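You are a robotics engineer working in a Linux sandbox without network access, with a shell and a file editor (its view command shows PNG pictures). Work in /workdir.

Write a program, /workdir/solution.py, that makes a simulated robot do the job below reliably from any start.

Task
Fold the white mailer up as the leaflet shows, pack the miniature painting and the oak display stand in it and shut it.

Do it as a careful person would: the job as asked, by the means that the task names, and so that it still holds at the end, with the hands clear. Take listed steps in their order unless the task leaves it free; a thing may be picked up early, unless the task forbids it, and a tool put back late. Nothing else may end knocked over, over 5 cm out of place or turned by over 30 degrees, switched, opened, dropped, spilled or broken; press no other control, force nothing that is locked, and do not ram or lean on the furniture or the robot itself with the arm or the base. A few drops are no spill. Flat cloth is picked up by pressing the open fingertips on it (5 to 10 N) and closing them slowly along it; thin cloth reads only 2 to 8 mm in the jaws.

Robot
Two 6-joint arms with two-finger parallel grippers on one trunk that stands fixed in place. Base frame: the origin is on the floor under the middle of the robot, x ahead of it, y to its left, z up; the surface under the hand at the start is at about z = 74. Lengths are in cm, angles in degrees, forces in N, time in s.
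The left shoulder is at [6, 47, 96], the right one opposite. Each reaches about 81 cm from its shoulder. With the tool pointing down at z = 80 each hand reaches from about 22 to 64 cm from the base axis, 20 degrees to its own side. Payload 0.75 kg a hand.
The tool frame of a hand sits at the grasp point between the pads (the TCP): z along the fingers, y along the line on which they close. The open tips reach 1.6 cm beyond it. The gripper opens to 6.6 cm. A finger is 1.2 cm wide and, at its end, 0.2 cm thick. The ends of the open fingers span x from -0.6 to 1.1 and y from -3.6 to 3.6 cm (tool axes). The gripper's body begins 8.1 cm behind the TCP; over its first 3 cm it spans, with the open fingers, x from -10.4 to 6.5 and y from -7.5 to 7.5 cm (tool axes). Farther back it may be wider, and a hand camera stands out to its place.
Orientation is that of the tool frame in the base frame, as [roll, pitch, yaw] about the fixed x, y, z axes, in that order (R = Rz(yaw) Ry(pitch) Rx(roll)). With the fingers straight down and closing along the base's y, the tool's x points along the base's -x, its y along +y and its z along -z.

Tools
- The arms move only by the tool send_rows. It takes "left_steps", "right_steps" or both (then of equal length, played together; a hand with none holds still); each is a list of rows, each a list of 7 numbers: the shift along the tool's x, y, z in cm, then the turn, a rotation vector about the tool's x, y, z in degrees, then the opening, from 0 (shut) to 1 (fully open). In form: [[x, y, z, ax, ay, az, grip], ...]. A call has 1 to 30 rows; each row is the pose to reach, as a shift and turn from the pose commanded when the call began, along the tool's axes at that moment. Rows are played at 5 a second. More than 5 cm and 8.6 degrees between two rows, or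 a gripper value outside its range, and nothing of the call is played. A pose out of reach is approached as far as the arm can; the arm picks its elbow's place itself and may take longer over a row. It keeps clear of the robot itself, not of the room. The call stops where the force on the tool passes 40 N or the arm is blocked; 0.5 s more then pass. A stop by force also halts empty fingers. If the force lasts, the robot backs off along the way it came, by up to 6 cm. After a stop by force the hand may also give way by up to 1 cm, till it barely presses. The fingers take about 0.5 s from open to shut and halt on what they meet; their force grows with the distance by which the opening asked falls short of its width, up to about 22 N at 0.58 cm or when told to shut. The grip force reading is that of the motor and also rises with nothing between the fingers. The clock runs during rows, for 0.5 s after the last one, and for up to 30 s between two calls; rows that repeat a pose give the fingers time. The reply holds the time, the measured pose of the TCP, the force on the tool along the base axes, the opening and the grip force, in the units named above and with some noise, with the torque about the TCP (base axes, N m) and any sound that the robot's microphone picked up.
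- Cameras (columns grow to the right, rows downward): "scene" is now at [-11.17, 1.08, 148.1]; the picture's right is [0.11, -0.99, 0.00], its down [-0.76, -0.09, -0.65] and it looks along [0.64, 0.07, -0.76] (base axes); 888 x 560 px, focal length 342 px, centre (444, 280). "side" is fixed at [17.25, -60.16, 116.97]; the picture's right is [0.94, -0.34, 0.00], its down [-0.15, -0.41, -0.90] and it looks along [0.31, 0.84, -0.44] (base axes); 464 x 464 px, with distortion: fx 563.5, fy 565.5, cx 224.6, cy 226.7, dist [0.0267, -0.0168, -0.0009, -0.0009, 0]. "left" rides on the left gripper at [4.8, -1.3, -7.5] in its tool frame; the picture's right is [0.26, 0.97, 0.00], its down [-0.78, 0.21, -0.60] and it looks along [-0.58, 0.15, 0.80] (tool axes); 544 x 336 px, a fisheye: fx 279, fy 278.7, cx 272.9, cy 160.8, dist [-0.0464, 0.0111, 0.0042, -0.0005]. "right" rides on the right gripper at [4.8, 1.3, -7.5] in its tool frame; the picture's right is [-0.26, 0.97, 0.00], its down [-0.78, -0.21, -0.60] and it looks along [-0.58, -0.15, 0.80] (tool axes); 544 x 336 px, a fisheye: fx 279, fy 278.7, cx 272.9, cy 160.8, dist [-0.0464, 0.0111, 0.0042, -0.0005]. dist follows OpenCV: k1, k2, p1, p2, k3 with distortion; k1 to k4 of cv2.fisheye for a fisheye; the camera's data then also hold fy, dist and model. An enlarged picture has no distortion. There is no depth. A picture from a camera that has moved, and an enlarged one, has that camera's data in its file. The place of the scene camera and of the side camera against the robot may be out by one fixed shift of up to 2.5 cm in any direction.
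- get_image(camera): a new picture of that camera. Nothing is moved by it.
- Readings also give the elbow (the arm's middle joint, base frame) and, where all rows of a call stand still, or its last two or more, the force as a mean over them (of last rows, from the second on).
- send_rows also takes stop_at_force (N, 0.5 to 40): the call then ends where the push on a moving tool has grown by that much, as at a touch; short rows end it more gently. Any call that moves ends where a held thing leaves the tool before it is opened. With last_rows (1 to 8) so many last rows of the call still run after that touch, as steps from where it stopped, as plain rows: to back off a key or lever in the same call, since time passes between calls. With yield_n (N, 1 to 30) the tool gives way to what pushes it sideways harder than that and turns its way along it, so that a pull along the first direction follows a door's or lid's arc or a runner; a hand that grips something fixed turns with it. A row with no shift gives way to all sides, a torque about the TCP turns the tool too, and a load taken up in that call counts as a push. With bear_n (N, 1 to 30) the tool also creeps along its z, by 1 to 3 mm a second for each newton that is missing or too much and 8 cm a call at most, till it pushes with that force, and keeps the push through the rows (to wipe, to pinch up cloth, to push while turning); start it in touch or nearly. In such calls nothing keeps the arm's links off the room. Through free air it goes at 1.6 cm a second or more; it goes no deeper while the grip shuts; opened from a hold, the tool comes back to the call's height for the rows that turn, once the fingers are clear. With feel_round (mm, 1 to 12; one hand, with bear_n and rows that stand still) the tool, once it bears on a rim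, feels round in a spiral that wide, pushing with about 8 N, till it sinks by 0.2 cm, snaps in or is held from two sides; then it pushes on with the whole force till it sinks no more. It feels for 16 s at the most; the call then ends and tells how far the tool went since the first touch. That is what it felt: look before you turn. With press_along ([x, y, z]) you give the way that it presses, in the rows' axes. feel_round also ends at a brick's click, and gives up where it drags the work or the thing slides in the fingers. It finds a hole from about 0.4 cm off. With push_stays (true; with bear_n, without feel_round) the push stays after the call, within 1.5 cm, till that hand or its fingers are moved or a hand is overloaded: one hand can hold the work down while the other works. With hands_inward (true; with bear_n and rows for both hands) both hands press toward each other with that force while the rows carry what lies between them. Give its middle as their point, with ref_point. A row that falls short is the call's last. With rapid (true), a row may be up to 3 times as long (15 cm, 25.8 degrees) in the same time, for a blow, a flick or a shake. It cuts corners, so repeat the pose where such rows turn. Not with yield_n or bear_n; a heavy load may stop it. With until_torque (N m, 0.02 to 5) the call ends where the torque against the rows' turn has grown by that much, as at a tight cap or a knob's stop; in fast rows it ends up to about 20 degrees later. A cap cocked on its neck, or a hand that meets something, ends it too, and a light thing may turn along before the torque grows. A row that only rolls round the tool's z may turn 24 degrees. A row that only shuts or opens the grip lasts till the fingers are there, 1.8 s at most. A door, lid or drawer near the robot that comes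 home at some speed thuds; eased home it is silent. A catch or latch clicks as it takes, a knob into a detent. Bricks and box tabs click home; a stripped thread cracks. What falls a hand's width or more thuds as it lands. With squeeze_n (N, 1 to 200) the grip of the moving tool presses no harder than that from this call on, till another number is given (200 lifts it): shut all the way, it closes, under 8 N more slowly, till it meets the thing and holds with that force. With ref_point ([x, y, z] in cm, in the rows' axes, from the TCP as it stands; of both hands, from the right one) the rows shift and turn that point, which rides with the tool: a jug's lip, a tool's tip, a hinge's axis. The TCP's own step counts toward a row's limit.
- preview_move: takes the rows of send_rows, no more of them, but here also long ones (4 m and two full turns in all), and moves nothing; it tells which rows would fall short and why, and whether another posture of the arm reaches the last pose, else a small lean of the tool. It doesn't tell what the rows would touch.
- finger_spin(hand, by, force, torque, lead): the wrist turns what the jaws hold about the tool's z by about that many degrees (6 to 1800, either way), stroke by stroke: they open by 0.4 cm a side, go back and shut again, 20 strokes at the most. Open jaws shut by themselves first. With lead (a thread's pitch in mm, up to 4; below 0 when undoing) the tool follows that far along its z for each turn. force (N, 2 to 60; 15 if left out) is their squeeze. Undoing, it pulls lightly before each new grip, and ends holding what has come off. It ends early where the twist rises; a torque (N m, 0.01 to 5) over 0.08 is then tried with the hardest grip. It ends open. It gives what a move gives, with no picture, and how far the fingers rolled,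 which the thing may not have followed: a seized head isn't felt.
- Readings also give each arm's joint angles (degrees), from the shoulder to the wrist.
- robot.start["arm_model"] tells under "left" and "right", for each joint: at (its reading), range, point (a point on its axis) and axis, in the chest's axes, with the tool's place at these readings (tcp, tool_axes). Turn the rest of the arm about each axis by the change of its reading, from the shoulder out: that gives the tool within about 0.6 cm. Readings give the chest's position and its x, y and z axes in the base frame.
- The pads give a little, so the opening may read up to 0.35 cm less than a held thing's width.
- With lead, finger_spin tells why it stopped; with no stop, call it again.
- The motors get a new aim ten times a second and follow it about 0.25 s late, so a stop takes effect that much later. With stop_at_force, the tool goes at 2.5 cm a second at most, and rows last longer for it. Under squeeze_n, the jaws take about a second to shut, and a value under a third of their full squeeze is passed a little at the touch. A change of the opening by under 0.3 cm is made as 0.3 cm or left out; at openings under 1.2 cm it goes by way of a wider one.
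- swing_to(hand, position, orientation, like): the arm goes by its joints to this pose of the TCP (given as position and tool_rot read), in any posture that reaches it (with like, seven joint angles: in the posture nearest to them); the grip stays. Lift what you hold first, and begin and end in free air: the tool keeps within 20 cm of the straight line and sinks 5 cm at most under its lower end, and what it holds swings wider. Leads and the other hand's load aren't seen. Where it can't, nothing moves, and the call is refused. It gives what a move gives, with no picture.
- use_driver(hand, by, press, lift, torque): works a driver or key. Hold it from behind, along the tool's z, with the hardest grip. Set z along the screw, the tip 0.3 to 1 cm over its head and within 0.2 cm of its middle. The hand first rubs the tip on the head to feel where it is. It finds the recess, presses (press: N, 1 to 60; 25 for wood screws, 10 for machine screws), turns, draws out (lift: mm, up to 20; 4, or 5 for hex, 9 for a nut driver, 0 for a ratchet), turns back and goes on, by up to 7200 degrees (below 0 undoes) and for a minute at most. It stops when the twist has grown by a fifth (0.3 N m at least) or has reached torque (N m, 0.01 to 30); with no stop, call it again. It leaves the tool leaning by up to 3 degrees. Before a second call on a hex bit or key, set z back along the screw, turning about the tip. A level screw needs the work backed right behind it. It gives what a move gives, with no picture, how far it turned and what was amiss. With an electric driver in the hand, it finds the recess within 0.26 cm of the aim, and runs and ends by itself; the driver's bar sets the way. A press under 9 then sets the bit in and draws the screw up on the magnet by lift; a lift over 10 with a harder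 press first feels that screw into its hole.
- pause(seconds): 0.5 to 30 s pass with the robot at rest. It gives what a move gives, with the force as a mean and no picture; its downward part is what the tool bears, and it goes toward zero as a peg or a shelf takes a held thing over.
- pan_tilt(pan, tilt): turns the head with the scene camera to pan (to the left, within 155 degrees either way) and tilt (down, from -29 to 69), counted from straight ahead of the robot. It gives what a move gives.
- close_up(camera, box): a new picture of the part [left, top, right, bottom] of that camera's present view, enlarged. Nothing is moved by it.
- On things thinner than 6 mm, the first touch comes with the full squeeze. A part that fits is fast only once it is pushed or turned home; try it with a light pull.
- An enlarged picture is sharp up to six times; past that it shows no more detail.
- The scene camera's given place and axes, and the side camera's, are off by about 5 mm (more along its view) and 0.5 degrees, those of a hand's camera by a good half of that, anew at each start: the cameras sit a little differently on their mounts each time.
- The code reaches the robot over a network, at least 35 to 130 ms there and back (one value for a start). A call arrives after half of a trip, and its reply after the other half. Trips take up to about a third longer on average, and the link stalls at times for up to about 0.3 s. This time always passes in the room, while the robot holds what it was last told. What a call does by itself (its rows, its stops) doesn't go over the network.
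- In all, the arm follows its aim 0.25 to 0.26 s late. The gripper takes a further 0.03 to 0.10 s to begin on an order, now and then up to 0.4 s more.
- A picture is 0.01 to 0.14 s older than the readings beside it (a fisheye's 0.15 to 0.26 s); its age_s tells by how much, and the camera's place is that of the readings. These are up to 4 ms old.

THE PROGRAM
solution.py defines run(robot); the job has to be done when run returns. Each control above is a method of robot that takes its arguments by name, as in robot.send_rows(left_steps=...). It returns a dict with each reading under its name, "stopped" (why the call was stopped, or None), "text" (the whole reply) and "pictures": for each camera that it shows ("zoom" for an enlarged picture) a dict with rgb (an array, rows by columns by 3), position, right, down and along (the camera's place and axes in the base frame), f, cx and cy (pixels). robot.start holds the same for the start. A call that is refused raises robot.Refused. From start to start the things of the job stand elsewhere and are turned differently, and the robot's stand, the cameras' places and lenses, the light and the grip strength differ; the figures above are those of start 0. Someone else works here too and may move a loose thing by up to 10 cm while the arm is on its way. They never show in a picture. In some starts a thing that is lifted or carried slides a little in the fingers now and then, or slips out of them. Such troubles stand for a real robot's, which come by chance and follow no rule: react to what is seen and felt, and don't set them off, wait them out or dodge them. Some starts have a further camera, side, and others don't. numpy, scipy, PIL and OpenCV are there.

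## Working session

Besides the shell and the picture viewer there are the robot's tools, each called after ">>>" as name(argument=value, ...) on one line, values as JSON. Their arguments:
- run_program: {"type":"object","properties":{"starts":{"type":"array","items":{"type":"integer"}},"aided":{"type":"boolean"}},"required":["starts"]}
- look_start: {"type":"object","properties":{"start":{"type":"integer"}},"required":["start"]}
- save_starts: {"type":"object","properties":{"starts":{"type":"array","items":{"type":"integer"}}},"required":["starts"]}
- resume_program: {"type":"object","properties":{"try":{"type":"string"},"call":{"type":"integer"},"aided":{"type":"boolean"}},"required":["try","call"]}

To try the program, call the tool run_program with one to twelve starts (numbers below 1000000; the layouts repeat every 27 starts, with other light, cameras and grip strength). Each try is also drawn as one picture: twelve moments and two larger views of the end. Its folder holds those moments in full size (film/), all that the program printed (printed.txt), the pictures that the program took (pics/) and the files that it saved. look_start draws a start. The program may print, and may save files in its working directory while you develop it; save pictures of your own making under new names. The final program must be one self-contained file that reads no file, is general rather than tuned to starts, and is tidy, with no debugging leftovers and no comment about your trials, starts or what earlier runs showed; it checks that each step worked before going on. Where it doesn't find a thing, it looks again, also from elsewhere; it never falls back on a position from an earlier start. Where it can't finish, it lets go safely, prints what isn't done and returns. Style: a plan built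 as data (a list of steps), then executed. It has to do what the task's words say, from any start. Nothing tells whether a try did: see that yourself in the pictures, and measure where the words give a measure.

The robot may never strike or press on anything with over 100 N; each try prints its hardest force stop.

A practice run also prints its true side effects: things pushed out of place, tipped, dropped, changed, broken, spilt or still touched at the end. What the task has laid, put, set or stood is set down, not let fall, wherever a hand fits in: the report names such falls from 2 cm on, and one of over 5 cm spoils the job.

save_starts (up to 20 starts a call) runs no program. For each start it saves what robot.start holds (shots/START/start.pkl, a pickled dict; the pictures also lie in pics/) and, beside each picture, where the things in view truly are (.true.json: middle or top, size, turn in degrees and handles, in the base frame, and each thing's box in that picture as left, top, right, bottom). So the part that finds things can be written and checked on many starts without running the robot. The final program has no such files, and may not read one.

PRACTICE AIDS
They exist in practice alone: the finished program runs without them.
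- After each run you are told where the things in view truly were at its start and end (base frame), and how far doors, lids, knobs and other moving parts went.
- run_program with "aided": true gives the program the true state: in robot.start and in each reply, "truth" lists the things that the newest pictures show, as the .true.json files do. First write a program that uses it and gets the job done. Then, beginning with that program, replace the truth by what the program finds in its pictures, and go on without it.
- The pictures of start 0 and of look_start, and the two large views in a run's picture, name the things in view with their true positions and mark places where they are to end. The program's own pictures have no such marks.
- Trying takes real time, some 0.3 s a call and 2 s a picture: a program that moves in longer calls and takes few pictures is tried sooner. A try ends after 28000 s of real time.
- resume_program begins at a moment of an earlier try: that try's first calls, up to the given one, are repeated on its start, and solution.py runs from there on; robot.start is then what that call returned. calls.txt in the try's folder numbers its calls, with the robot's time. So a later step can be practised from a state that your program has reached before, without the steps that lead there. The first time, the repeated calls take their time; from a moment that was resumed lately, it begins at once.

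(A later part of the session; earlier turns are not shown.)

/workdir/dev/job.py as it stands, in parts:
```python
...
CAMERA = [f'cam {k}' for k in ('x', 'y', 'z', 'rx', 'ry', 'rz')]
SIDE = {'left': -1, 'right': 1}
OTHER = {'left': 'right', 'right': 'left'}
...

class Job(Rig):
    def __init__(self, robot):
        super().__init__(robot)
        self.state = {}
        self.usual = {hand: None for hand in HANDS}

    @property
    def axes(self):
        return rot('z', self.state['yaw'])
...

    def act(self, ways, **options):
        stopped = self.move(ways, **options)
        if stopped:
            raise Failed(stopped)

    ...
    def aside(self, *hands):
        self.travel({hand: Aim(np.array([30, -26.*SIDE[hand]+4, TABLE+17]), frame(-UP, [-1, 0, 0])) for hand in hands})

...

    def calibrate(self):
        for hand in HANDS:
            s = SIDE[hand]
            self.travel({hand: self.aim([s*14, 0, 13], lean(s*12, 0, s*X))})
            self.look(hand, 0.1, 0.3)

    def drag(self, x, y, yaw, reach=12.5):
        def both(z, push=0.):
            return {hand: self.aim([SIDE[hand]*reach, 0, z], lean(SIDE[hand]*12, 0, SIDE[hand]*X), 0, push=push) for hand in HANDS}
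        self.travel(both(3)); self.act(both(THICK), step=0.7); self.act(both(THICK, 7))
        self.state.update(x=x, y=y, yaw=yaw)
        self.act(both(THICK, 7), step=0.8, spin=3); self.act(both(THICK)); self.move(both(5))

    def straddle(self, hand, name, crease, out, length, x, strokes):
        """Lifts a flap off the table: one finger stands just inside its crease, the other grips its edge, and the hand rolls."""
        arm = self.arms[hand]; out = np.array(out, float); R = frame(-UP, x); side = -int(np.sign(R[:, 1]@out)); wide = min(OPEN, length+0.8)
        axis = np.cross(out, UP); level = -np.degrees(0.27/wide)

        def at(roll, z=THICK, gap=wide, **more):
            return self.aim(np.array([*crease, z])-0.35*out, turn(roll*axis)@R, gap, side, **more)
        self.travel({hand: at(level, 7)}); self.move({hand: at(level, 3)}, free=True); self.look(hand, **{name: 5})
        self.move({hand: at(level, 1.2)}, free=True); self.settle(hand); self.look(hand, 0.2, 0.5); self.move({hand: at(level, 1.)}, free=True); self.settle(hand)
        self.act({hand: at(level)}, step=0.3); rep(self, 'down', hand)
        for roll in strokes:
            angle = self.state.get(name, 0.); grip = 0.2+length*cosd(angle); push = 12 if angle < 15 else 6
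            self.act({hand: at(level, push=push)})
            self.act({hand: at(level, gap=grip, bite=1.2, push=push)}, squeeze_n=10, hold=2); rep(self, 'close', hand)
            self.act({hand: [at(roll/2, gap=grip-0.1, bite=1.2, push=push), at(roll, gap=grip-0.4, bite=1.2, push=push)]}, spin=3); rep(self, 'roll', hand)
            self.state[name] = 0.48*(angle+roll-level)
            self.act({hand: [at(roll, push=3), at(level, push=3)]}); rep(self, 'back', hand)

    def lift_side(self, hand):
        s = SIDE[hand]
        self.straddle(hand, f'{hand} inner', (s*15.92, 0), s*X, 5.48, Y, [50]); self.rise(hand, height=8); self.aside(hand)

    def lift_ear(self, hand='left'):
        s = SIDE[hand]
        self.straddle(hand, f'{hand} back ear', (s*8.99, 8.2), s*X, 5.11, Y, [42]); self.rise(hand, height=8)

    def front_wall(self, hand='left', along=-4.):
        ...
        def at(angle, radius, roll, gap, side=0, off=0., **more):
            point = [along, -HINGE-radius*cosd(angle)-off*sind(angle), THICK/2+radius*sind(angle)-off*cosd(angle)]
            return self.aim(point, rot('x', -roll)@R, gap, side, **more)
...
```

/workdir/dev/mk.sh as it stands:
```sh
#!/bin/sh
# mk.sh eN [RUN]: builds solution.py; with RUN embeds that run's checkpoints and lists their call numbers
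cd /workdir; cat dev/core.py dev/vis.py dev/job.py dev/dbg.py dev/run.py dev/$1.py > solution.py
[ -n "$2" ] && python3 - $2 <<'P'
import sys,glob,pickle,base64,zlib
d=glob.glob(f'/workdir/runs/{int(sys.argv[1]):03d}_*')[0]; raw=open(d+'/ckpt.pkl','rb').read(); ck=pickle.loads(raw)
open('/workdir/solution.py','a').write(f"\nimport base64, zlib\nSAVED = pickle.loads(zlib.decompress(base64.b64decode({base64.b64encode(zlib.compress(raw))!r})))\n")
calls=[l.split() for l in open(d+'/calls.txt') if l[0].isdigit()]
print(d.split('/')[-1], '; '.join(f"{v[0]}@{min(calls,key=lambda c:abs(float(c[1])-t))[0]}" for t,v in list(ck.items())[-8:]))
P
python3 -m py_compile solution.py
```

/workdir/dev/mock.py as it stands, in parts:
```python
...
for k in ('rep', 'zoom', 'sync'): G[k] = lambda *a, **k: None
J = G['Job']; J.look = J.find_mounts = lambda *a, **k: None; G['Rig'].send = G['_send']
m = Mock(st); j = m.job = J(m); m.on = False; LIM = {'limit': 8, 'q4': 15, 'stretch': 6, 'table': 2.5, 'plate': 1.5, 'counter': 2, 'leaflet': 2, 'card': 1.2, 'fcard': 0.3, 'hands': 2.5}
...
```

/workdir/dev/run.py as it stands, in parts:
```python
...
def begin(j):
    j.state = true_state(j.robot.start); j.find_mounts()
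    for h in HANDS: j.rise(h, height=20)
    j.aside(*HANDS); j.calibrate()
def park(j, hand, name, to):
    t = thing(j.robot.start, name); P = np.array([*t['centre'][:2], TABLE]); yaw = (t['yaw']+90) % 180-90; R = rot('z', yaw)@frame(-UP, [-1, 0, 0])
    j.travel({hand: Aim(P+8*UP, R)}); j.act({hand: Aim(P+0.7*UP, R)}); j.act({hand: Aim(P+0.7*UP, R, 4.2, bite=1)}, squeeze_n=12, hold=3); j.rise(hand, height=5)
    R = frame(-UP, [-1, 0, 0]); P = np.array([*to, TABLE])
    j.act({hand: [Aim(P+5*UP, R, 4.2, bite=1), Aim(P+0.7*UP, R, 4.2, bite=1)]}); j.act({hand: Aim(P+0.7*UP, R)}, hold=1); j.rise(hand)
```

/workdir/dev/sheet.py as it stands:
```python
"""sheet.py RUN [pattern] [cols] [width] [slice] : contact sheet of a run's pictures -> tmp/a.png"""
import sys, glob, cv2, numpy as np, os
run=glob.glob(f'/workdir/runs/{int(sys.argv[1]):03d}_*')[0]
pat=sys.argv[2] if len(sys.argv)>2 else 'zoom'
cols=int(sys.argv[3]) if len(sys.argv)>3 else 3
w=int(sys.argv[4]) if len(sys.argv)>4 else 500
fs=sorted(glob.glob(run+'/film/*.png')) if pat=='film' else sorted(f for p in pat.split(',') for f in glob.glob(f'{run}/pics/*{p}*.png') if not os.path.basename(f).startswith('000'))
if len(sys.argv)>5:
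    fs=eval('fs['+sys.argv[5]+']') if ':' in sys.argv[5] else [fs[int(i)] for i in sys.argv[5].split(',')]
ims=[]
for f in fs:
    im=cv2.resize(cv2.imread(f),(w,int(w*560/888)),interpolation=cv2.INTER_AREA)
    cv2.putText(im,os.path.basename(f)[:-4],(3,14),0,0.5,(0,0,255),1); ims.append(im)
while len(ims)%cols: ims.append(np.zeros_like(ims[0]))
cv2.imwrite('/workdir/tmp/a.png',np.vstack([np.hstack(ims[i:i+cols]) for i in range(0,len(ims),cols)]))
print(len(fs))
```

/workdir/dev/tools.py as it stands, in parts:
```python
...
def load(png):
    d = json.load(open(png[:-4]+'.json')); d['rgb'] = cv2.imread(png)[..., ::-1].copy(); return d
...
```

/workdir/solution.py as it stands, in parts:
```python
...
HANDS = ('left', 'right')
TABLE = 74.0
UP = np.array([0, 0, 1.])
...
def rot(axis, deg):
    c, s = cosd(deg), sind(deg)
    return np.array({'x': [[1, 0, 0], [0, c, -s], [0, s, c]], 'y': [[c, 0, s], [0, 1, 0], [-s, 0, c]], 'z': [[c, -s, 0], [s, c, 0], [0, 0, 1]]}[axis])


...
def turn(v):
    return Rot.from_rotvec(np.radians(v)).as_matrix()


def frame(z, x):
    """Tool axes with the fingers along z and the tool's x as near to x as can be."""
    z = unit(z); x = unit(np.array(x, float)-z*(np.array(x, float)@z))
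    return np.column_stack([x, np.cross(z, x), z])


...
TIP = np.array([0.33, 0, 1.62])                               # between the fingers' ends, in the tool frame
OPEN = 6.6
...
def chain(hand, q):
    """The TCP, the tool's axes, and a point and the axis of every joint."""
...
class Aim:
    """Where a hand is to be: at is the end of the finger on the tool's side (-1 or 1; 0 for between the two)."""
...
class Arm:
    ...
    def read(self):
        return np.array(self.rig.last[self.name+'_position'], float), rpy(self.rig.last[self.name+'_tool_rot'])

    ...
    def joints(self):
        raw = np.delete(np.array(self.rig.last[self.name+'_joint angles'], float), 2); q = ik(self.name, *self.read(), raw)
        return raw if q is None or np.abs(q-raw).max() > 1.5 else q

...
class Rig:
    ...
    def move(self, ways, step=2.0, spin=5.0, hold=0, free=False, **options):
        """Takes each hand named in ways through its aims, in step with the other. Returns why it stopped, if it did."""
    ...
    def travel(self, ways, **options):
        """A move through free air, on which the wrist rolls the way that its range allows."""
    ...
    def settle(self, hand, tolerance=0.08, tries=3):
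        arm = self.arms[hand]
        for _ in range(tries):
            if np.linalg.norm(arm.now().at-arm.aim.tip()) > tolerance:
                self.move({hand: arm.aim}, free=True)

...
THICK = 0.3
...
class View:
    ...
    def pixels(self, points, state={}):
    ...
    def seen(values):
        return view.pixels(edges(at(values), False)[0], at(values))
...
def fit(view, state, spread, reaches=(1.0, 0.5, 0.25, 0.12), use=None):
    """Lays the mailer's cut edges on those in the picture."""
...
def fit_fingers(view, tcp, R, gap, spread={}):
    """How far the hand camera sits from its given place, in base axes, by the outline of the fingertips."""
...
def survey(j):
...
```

```bash
cd /workdir; python3 - <<'P'
s=open('/workdir/dev/job.py').read()
a=s.index("class Job(Rig):"); b=s.index("    def act(self, ways")
s=s[:a]+'''class Eyes(Rig):
    """Learns the mailer's place and the errors of arms and cameras from every picture, by a Kalman filter."""
    PARTS = {'left': slice(3, 15), 'right': slice(15, 27), 'scene': slice(27, 33)}
    PIVOT = np.array([35, 5, TABLE])

    def __init__(self, robot):
        super().__init__(robot)
        self.state = {}
        self.scene = robot.start['pictures']['scene']
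        self.mounts = {camera: np.zeros(6) for camera in self.PARTS}
        self.doubt = np.diag(np.array([2, 2, 2]+[0.8, 0.8, 0.8, 2.5, 0.8, 3, 0.08, 0.08, 0.1, 0.35, 0.35, 0.35]*2+[1.3, 1.3, 2, 0.6, 0.6, 0.6])**2)

    @property
    def axes(self):
        return rot('z', self.state['yaw'])

    @property
    def origin(self):
        return np.array([self.state['x'], self.state['y'], TABLE])

    def disturbed(self, moved, turned):
        self.doubt[:3, :3] += np.diag([moved, moved, turned])**2

    def find_mounts(self):
        for hand, arm in self.arms.items():
            p, R = arm.read()
            found = fit_fingers(View(self.robot.get_image(camera=hand)['pictures'][hand]), p, R, arm.gap)
            self.mounts[hand][:3] = R.T@[found['state'][k] for k in CAMERA[:3]]

    def close_up(self, at, half):
        u, v = View(self.scene).pixels(at); wide = half*self.scene['f']/np.linalg.norm(at-self.scene['position'])
        return self.robot.close_up(camera='scene', box=[int(u-wide), int(v-0.63*wide), int(u+wide), int(v+0.63*wide)])['pictures']['zoom']

    def view(self, camera, picture):
        """The picture as from the camera's true place, and how that place depends on the filter's values."""
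        slope = np.zeros((6, len(self.doubt))); mount = self.mounts[camera]
        if camera == 'scene':
            view = View(picture, self.PIVOT, mount[:3], turn(mount[3:])); slope[:, self.PARTS[camera]] = np.eye(6)
        else:
            arm = self.arms[camera]; p0, R0 = arm.read(); p, R, points, axes = chain(camera, arm.joints()+arm.offset)
            view = View(picture, p0+R0@TIP, p-p0+(R-R0)@TIP+R@mount[:3], R@turn(mount[3:])@R0.T)
            slope[:, self.PARTS[camera]] = np.block([[np.radians(np.cross(axes, view.pivot-points)).T, R, 0*R], [axes.T, 0*R, R]])
        slope[0, 0] = slope[1, 1] = slope[5, 2] = -1; slope[:3, 2] = np.radians(np.cross(view.pivot-self.origin, UP))
        return view, slope

    def look(self, camera, **creases):
        """Finds the mailer in a new picture; creases names the angles to be measured, and how far each may be off."""
        picture = self.close_up(self.origin+self.axes@[0, 5, 3], 33) if camera == 'scene' else self.robot.get_image(camera=camera)['pictures'][camera]
        view, slope = self.view(camera, picture)
        moved, _, turned = np.sqrt(np.diag(self.doubt)[:3])
        if moved > 0.6:
            self.state = fit(view, self.state, dict(x=moved, y=moved, yaw=turned), (3, 2, 1.5, 1))['state']; view, slope = self.view(camera, picture)
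        expected = slope@self.doubt@slope.T+np.diag([0.02]*3+[0.03]*3 if camera == 'scene' else [0.07]*3+[0.18]*3)**2
        spread = np.minimum(2*np.sqrt(np.diag(expected)), [1.5]*3+[4]*3)
        found = fit(view, self.state, {**dict(zip(CAMERA, spread)), **creases}, (2, 1.4)*bool(spread[3:5].max() > 2)+(1., 0.5, 0.25, 0.12))
        error = np.array([found['state'].pop(k) for k in CAMERA]); self.state = found['state']
        gain = self.doubt@slope.T@np.linalg.inv(expected+found['doubt'][:6, :6]); change = gain@error
        self.doubt = self.doubt-gain@slope@self.doubt
        for key, by in zip(('x', 'y', 'yaw'), change):
            self.state[key] += by
        for name, part in self.PARTS.items():
            self.mounts[name] += change[part][-6:]
        for hand, arm in self.arms.items():
            arm.offset = arm.offset+change[self.PARTS[hand]][:6]
        seen(self, camera, error, creases, found)
        return found


class Job(Eyes):
    def aim(self, at, R, gap=OPEN, side=0, push=0., bite=0.):
        """An aim given in the mailer's frame; push is downward."""
        return Aim(self.origin+self.axes@np.array(at, float), self.axes@R, gap, side, -push*UP, bite)

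'''+s[b:]
a=s.index("    def calibrate(self):"); b=s.index("    def drag(")
s=s[:a]+'''    def calibrate(self):
        self.look('scene')
        for hand in HANDS:
            s = SIDE[hand]
            for ahead, forward, outward, spin in ((0, 0, 15, 0), (4, -35, 15, 50), (0, 30, 30, -50), (6, -15, 45, 0)):
                R = frame([-np.tan(np.radians(forward)), s*np.tan(np.radians(outward)), -1], rot('z', spin)@[-0.5, -s, 0])
                self.travel({hand: Aim(self.origin+[ahead, -s*10, 10], R)}); self.look(hand)
            self.aside(hand)

'''+s[b:]
s=s.replace("np.array([30, -26.*SIDE[hand]+4, TABLE+17]), frame(-UP, [-1, 0, 0]))","np.array([36, -29.*SIDE[hand]+2, TABLE+19]), frame([0, 0.3*SIDE[hand], -1], [-1, -SIDE[hand], 0]))")
s=s.replace("self.act(both(THICK)); self.move(both(5))","self.act(both(THICK)); self.move(both(5)); self.disturbed(1.5, 6)")
s=s.replace("self.travel({hand: at(level, 7)}); self.move({hand: at(level, 3)}, free=True); self.look(hand, **{name: 5})\n        self.move({hand: at(level, 1.2)}, free=True); self.settle(hand); self.look(hand, 0.2, 0.5); self.move({hand: at(level, 1.)}, free=True); self.settle(hand)",
"self.travel({hand: at(level, 7)}); self.move({hand: at(level, 3)}, free=True); self.disturbed(0.3, 1); self.look(hand, **{name: 5})\n        self.move({hand: at(level, 1.2)}, step=0.7, free=True)")
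s=s.replace("level = -np.degrees(0.27/wide)","level = -np.degrees(0.32/wide)")
open('/workdir/dev/job.py','w').write(s)
open('/workdir/dev/dbg.py','a').write('''def seen(job, camera, error, creases, found):
    print('look', camera, error, np.array([job.state[k] for k in ('x', 'y', 'yaw')]), ' '.join(f"{k}={job.state[k]:.0f}~{found['error'][k]:.0f}" for k in creases), f"{found['on'].sum()}/{found['vis'].sum()}")
''')
P
cat > tmp/t4.py <<'E'
import pickle,sys
G={'__name__':'sol'}; exec(open('/workdir/solution.py').read(),G); globals().update({k:v for k,v in G.items() if not k.startswith('__')})
for run,n in (('029_start4',4),('029_start9',9)):
    data,state,cal=pickle.load(open(f'runs/{run}/survey.pkl','rb'))
    class R: pass
    r=R(); r.start=pickle.load(open(f'shots/{n}/start.pkl','rb')); j=Eyes(r); j.state=dict(state); j.state['x']+=.5; j.doubt[:3,:3]=np.eye(3)*.3
    for h in HANDS: j.mounts[h][:3]=cal[h][0]
    for i in [0,1,2,3,26,27,28,29,4,5,6,7,8,30,31,32,33,34]:
        h,rep_,pic=data[i]; j.last=rep_; r.get_image=lambda camera:{'pictures':{camera:pic}}; j.look(h)
    for h in HANDS: print(j.arms[h].offset,j.mounts[h])
E
dev/mk.sh e8; python3 tmp/t4.py
```

```text
look left [ 0.8  -0.21  0.25 -1.84 -1.75 -0.6 ] [  36.38   12.95 -125.91]  105/129
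look left [-0.01  0.27  0.02 -0.11  0.73  0.55] [  36.47   13.06 -126.15]  112/114
look left [-0.06  0.13 -0.01 -0.26  0.4  -0.01] [  36.44   12.98 -126.07]  139/199
look left [ 0.07 -0.05 -0.03 -0.16 -0.    0.03] [  36.42   12.94 -126.02]  80/111
look right [-0.2   0.24 -0.27 -0.54 -3.29  2.3 ] [  36.43   12.89 -125.97]  187/277
look right [ 0.19 -0.29  0.02  0.23 -0.65  0.01] [  36.42   12.88 -125.97]  157/207
look right [-0.02 -0.07  0.03  0.15 -0.14  0.01] [  36.43   12.91 -125.97]  134/191
look right [-0.16 -0.05 -0.05 -0.29 -0.28 -0.27] [  36.5    12.91 -125.8 ]  154/212
look left [ 0.05 -0.03  0.    0.02 -0.03  0.13] [  36.49   12.92 -125.8 ]  135/213
look left [ 0.03 -0.02 -0.    0.15  0.01  0.09] [  36.5    12.92 -125.8 ]  194/261
look left [ 0.03  0.02 -0.16 -0.09 -0.23  0.06] [  36.51   12.95 -125.83]  127/161
look left [ 0.05  0.22  0.05  0.2  -0.07 -0.05] [  36.46   12.92 -125.76]  160/166
look left [-0.01  0.15  0.01  0.07 -0.15  0.14] [  36.45   12.92 -125.74]  123/178
look right [-0.05  0.09 -0.06 -0.04  0.11  0.11] [  36.45   12.91 -125.74]  125/125
look right [-0.03  0.01 -0.06 -0.26 -0.    0.15] [  36.44   12.9  -125.74]  148/239
look right [-0.16 -0.03  0.11 -0.    0.14  0.04] [  36.45   12.9  -125.73]  190/261
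look right [-0.07 -0.1   0.02 -0.1  -0.08 -0.05] [  36.45   12.9  -125.73]  171/246
look right [-0.02 -0.14  0.06 -0.04  0.07  0.06] [  36.45   12.91 -125.72]  129/147
[-0.59  0.19 -0.38  1.57 -0.12 -2.55] [-0.08 -0.01  0.1   0.03  0.27  0.03]
[ 0.44  0.19 -0.31 -1.37 -0.54 -2.69] [-0.03  0.05 -0.26 -0.37 -0.06 -0.04]
look left [ 0.99 -0.2   0.14 -1.51 -1.21 -0.69] [  31.93   18.58 -112.78]  119/144
look left [-0.03  0.06  0.19 -0.45 -0.19  0.56] [  32.11   18.69 -112.99]  126/132
look left [ 0.    0.07 -0.05  0.02  0.07  0.17] [  32.11   18.68 -112.98]  179/224
look left [-0.01 -0.07  0.01  0.37  0.04  0.02] [  32.08   18.7  -112.98]  135/276
look right [-0.04 -0.12 -1.08 -2.94 -1.56 -0.54] [  32.06   18.59 -113.  ]  227/302
look right [-0.09  0.41  0.26 -0.3  -0.24 -0.18] [  31.95   18.46 -113.18]  176/286
look right [ 0.08 -0.18 -0.19 -0.12 -0.2  -0.09] [  31.98   18.41 -113.07]  146/220
look right [-0.16  0.02 -0.25 -1.05  0.07 -0.49] [  32.     18.25 -112.9 ]  122/136
look left [ 0.16  0.07  0.1  -0.02  0.2   0.13] [  31.98   18.31 -112.9 ]  187/277
look left [-0.05 -0.07 -0.06  0.14  0.01 -0.05] [  31.98   18.32 -112.91]  199/289
look left [ 0.11 -0.01 -0.06 -0.02 -0.2   0.05] [  31.99   18.34 -112.94]  110/164
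look left [ 0.02  0.11  0.05  0.08 -0.25  0.05] [  31.98   18.33 -112.91]  146/162
look left [-0.01  0.06  0.1   0.06 -0.21  0.15] [  31.96   18.32 -112.89]  130/192
look right [-0.02 -0.13  0.01 -0.13 -0.12  0.15] [  31.97   18.33 -112.86]  117/154
look right [ 0.01 -0.12 -0.   -0.07 -0.16 -0.06] [  31.97   18.32 -112.87]  136/233
look right [-0.01 -0.07 -0.01 -0.27 -0.03 -0.07] [  31.98   18.32 -112.84]  202/329
look right [ 0.02 -0.1   0.03 -0.2   0.13  0.22] [  31.97   18.31 -112.84]  143/181
look right [ 0.02  0.07  0.02 -0.09 -0.12  0.02] [  31.97   18.3  -112.84]  232/326
[ 0.03  0.21 -0.62  1.43  0.19 -1.56] [-0.12  0.03  0.05  0.1   0.12  0.02]
[ 0.84  0.58 -0.16 -3.67 -0.53  3.01] [-0.22  0.2  -0.05  0.12 -0.03  0.06]
```

```bash
cd /workdir; cat > dev/e8.py <<'E'
STEPS = [('begin', begin), ('park', lambda j: park(j, 'right', 'oak display stand', (48, -28))),
         ('drag', lambda j: (j.drag(33., 1, -90), j.aside(*HANDS), j.look('scene'))),
         ('sideL', lambda j: j.lift_side('left')), ('sideR', lambda j: j.lift_side('right')),
         ('drag2', lambda j: (j.drag(33., 9, -65), j.aside(*HANDS), j.look('scene', **{'left inner': 10, 'right inner': 10}))),
         ('ear', lambda j: j.lift_ear()),
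         ('front', lambda j: (j.front_wall('left', 4.), j.aside('left'), j.state.update(front=85), j.look('scene', front=15)))]
E
sed -i "s/j.state = true_state(j.robot.start); j.find_mounts()/j.state = true_state(j.robot.start); j.state['x'] += 1; j.state['y'] -= 1; j.find_mounts()/" dev/run.py
sed -i "s/J.look = J.find_mounts = lambda \*a, \*\*k: None/J.look = J.find_mounts = lambda *a, **k: None; J.disturbed = J.look/" dev/mock.py
dev/mk.sh e8; python3 dev/mock.py 4
```

```text
begin t=30: l q4 13.2 @-10,-3,10; r stretch 3.0 @8,7,10
park t=42: 
drag t=55: 
sideL t=78: l table 2.2 rail@-17,-0,2
sideR t=101: r table 2.2 rail@17,-0,2
drag2 t=113: 
ear t=130: 
front t=180: l stretch 5.9 @4,-3,2; l plate 1.5 rail@4,-9,0; l fcard -0.1 finger/front@4,-8,0; l table 1.5 rail@4,-7,3
```

>>> run_program(starts=[4], aided=true)

```text
start 4: the program ran to its end; ended at 222 s after 127 calls; force stops 0; side effects: none; picture: runs/030_start4/film.png
truly, at the start (base frame, cm): white mailer middle [36.2, 12.9, 74.1], turned -126.0 degrees; miniature painting middle [35.5, 42.6, 74.9], turned -35.0 degrees; white mailer inside top [36.5, 12.7, 74.3], turned -126.0 degrees; oak display stand middle [43.8, -13.6, 74.8], turned -30.0 degrees; white mailer right wall top middle [27.1, 0.2, 74.1], turned to 0.0 degrees (shut 90.0, open 0.0); white mailer right outer wall middle [29.0, 2.9, 74.1], turned to -0.0 degrees (shut 90.0, open 0.0); white mailer right inner wall middle [25.2, -2.4, 74.1], turned to 0.0 degrees (shut 90.0, open 0.0); white mailer right back ear middle [36.4, -1.4, 74.1], turned to 0.0 degrees (shut 90.0, open 0.0); white mailer right front ear middle [22.6, 8.5, 74.1], turned to -0.0 degrees (shut 90.0, open 0.0); white mailer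 right lid wing middle [44.1, -5.5, 74.1], turned to 0.0 degrees (shut 90.0, open 0.0); white mailer back wall middle [43.2, 7.9, 74.1], turned to -0.0 degrees (shut 90.0, open 0.0); white mailer front wall middle [29.2, 17.9, 74.1], turned to 0.0 degrees (shut 90.0, open 0.0); white mailer lid middle [50.1, 3.0, 74.1], turned to -0.0 degrees (shut 90.0, open 0.0); white mailer left front ear middle [36.0, 27.2, 74.1], turned to -0.0 degrees (shut 90.0, open 0.0); white mailer left inner wall middle [47.2, 28.2, 74.1], turned to 0.0 degrees (shut 90.0, open 0.0); white mailer left wall top middle [45.3, 25.6, 74.1], turned to 0.0 degrees (shut 90.0, open 0.0)
truly, at the end (base frame, cm): white mailer middle [36.5, 10.2, 74.2], turned -69.0 degrees; miniature painting middle [35.5, 42.6, 74.9], turned -35.0 degrees; white mailer inside top [36.9, 10.3, 74.3], turned -69.0 degrees; oak display stand middle [48.0, -27.3, 74.8], turned 1.0 degrees; white mailer left inner wall middle [29.8, 27.5, 75.3], turned to 22.8 degrees (shut 90.0, open 0.0); white mailer left back ear middle [40.3, 23.9, 74.9], turned to 18.0 degrees (shut 90.0, open 0.0); white mailer left wall top middle [30.9, 24.7, 74.2], turned to 0.1 degrees (shut 90.0, open 0.0); white mailer left outer wall middle [32.1, 21.7, 74.2], turned to 0.0 degrees (shut 90.0, open 0.0); white mailer left front ear middle [26.0, 18.4, 76.7], turned to -1.4 degrees (shut 90.0, open 0.0); white mailer left lid wing middle [48.7, 26.1, 74.2], turned to 0.2 degrees (shut 90.0, open 0.0); white mailer back wall middle [44.5, 13.3, 74.2], turned to -0.0 degrees (shut 90.0, open 0.0); paint rag middle [53.6, -49.8, 92.3], its own corners [[53.4, -51.4, 91.4], [46.8, -59.9, 91.1], [40.6, -44.0, 91.6], [64.3, -41.1, 91.3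]], 49% lying open; white mailer right inner wall middle [43.3, -7.1, 75.3], turned to 22.5 degrees (shut 90.0, open 0.0); white mailer front wall middle [30.2, 7.7, 76.8], turned to 66.2 degrees (shut 90.0, open 0.0); white mailer lid middle [52.4, 16.4, 74.1], turned to 0.0 degrees (shut 90.0, open 0.0); white mailer right front ear middle [34.3, -3.0, 76.7], turned to -1.4 degrees (shut 90.0, open 0.0)
truly, parts that move: white mailer right wall top turns from 90 (shut) to 0 (open) degrees: 0 at the start, 0 to 1 on the way, 0 at the end; white mailer right outer wall turns from 90 (shut) to 0 (open) degrees: -0 at the start, -0.1 to 0.8 on the way, 0 at the end; white mailer right inner wall turns from 90 (shut) to 0 (open) degrees: 0 at the start, 0 to 53.1 on the way, 22.5 at the end; white mailer right back ear turns from 90 (shut) to 0 (open) degrees: 0 at the start, 0 to 0 on the way, 0 at the end; white mailer right front ear turns from 90 (shut) to 0 (open) degrees: -0 at the start, -2.1 to -0 on the way, -1.4 at the end; white mailer right lid wing turns from 90 (shut) to 0 (open) degrees: 0 at the start, 0 to 0 on the way, 0 at the end; white mailer back wall turns from 90 (shut) to 0 (open) degrees: -0 at the start, -0 to 4 on the way, -0 at the end; white mailer front wall turns from 90 (shut) to 0 (open) degrees: 0 at the start, 0 to 137 on the way, 66.2 at the end
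-0.09  0.06  0.05  0.08 -0.14  0.05] [ 33.97   8.57 -68.89] left inner=23~1 right inner=24~1 281/410
   box 32.7,9.1,-69 Lin=23 Rin=23
== ear
look left [ 0.87 -0.47 -0.03  0.2   0.2   0.08] [ 33.2    9.   -68.95] left back ear=-0~1 171/309
down l: [-8.73  8.26  0.38] miss0.1 gap 6.03 g2 F[-5. -2. 11.] box 32.7,9.1,-69 Lin=23
close l: [-8.85  8.29  0.35] miss0.2 gap 5.52 g9 F[-17.  -9.  26.] box 32.7,9.2,-69 Lin=23
roll l: [-9.17  8.37  0.55] miss0.6 gap 4.96 g9 F[-18.  -7.  24.] box 32.7,9.1,-69 LbE=46 Lin=23
back l: [-8.6   8.4   0.34] miss0.2 gap 5.94 g0 F[10.  6.  0.] box 32.9,8.7,-70 LbE=18 Lin=23
   box 32.9,8.7,-70 LbE=18 Lin=23
== front
look left [0.23 0.31 0.02 0.01 0.19 0.92] [ 33.09   8.63 -69.89] front=-1~1 113/189
down l: [ 4.21 -5.07  0.49] miss0.4 gap 6.55 g0 F[-1. -1.  7.] box 32.9,8.7,-70 LbE=18 Lin=23 Rin=23
close l: [ 4.09 -5.59  0.41] miss0.3 gap 5.94 g9 F[-1. -3. 17.] box 32.9,8.7,-70 LbE=18 Lin=23 Rin=23
roll l: [ 4.07 -5.64  0.53] miss0.4 gap 5.54 g9 F[-15.  -9.  22.] box 32.9,8.7,-70 LbE=18 Rin=23 f=58
back l: [ 4.13 -5.46  0.41] miss0.2 gap 6.54 g0 F[-2.  0. 17.] box 33.0,8.8,-70 LbE=18 Lin=23 Rin=23 f=25
close l: [ 4.09 -5.52  0.41] miss0.3 gap 4.9 g9 F[-3. -3. 10.] box 33.1,8.9,-70 LbE=18 Lin=23 Rin=23 f=25
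roll l: [ 4.13 -5.36  1.04] miss0.7 gap 4.14 g7 F[-13.  -8.  14.] box 33.1,8.8,-70 LbE=18 Rin=23 f=85
back l: [ 4.07 -5.16  0.42] miss0.2 gap 6.57 g0 F[ 5.  2. 18.] box 33.3,8.9,-70 LbE=18 Lin=23 Rin=23 f=39
shut l: [ 4.17 -5.19  0.43] miss0.3 gap 0.34 g8 F[-15.  -3.   4.] box 33.2,8.9,-70 LbE=18 Rin=22 f=81
roll l: [ 4.23 -5.02  1.36] miss0.9 gap 0.53 g26 F[-14.  -6.  19.] box 33.5,8.9,-69 tilt4 LbE=18 Rin=22 b=4 f=115
open l: [ 3.9  -5.14  2.74] miss0.5 gap 5.01 g0 F[ 1.  1. -8.] box 33.2,9.2,-69 LbE=18 Lin=23 Rin=22 f=61
pinch l: [ 4.1  -6.2   3.25] miss0.2 gap 0.2 g26 F[10. -1.  3.] box 32.6,8.7,-70 LbE=18 Rin=22 f=85
roll l: [ 4.03 -3.49  2.27] miss0.1 gap 0.2 g26 F[-7. -5.  9.] box 32.9,8.7,-71 LbE=18 LfE=-2 RfE=-2 Rin=22 f=137
open l: [ 3.81 -3.35  1.41] miss0.7 gap 4.84 g0 F[19.  4. -6.] box 36.4,10.2,-69 LbE=18 LfE=-1 RfE=-1 Rin=22 f=72
flat l: [ 4.18 -2.4   1.07] miss0.4 gap 4.84 g0 F[-13.  -4.   4.] box 37.2,10.4,-68 LbE=18 LfE=-1 RfE=-1 Rin=22 f=72
free l: [ 3.83 -7.34  2.68] miss0.6 gap 4.84 g1 F[20.  3. -6.] box 36.5,10.2,-69 LbE=18 LfE=-1 Lin=23 RfE=-1 Rin=22 f=66
look scene [-0.05  0.02 -0.   -0.   -0.    0.08] [ 33.12   8.63 -69.95] front=85~15 5/410
   box 36.5,10.2,-69 LbE=18 LfE=-1 Lin=23 RfE=-1 Rin=22 f=66
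```

```bash
cd /workdir; head -32 runs/030_start4/printed.txt; dev/mk.sh e8 30
```

```text
== begin
look scene [ 1.37  0.6  -1.55 -0.59  0.41 -0.54] [  37.27   12.69 -124.85]  347/377
look left [-0.01  0.25 -0.01 -0.96 -0.16  0.04] [  36.47   12.78 -124.98]  200/329
look left [ 0.34  0.15 -0.06  1.1  -0.23  0.71] [  36.37   13.09 -125.27]  163/184
look left [ 0.01 -0.14 -0.05  0.2  -0.91  0.  ] [  36.67   13.19 -125.46]  187/290
look left [-0.   -0.12 -0.   -0.05 -0.22 -0.32] [  36.66   13.25 -125.49]  225/245
look right [ 0.34  0.25  0.24  0.04 -1.75  3.47] [  36.54   13.14 -125.68]  176/260
look right [-0.3   0.36 -0.2  -0.13  0.24  0.26] [  36.57   13.13 -125.62]  177/250
look right [ 0.03  0.18 -0.15 -0.25 -0.69  0.22] [  36.55   13.03 -125.58]  148/281
look right [-0.05  0.08 -0.06 -0.03  0.37  0.45] [  36.5    13.   -125.67]  174/198
   box 36.2,12.9,-126 
== park
   box 36.2,12.9,-126 
== drag
look scene [ 0.    0.05 -0.01  0.05 -0.11  0.02] [ 34.01   1.66 -93.68]  278/387
   box 32.8,2.2,-94 
== sideL
look left [ 0.96 -0.53  0.08  0.01 -0.05  0.59] [ 33.06   2.2  -94.05] left inner=0~1 106/194
down l: [-15.85   0.05   0.36] miss0.3 gap 6.43 g4 F[-12. -14.  18.] box 32.8,2.3,-94 
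close l: [-15.96   0.1    0.38] miss0.4 gap 5.75 g10 F[-11. -11.  26.] box 32.8,2.4,-94 
roll l: [-16.04   0.18   0.58] miss0.6 gap 5.4 g10 F[-13.  -8.  25.] box 32.8,2.4,-94 Lin=54
back l: [-15.65   0.28   0.35] miss0.3 gap 6.3 g1 F[ 8. 10. -4.] box 32.9,2.0,-94 Lin=23
   box 32.9,2.0,-94 Lin=23
== sideR
look right [ 0.1   0.38  0.13  0.23 -0.01  0.46] [ 33.1    1.84 -94.54] right inner=-0~1 106/174
down r: [15.5  -0.13  0.34] miss0.2 gap 6.3 g0 F[ 6. -4.  6.] box 32.9,2.0,-94 Lin=23
close r: [15.81 -0.07  0.23] miss0.3 gap 5.77 g10 F[16. -8. 22.] box 32.9,1.9,-94 Lin=23
roll r: [15.95 -0.05  0.44] miss0.4 gap 5.38 g10 F[23. -9. 20.] box 32.9,2.0,-94 Lin=23 Rin=53 Rtop=1
back r: [15.48 -0.16  0.28] miss0.2 gap 6.29 g0 F[-12.   8.  -6.] box 33.0,2.4,-95 Lin=23 Rin=23
   box 33.0,2.4,-95 Lin=23 Rin=23
== drag2
look scene [-0.09  0.06  0.05  0.08 -0.14  0.05] [ 33.97   8.57 -68.89] left inner=23~1 right inner=24~1 281/410
030_start4 begin@25; park@35; drag@46; sideL@60; sideR@74; drag2@85; ear@98; front@125
```

```bash
cd /workdir; python3 - <<'P'
s=open('/workdir/dev/job.py').read()
s=s.replace("        moved, _, turned = np.sqrt(np.diag(self.doubt)[:3])\n","        moved, _, turned = np.sqrt(np.diag(self.doubt)[:3]); before = np.array([self.state[k] for k in PLACE])\n")
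s=s.replace("change = gain@error\n","change = gain@(error+slope[:, :3]@([self.state[k] for k in PLACE]-before))\n")
s=s.replace("        for key, by in zip(('x', 'y', 'yaw'), change):\n            self.state[key] += by\n","        self.state.update(zip(PLACE, before+change[:3]))\n")
s=s.replace("SIDE = {'left'","PLACE = ('x', 'y', 'yaw')\nSIDE = {'left'")
open('/workdir/dev/job.py','w').write(s)
P
python3 dev/sheet.py 30 film 3 560 6:12
```

```text
6
```

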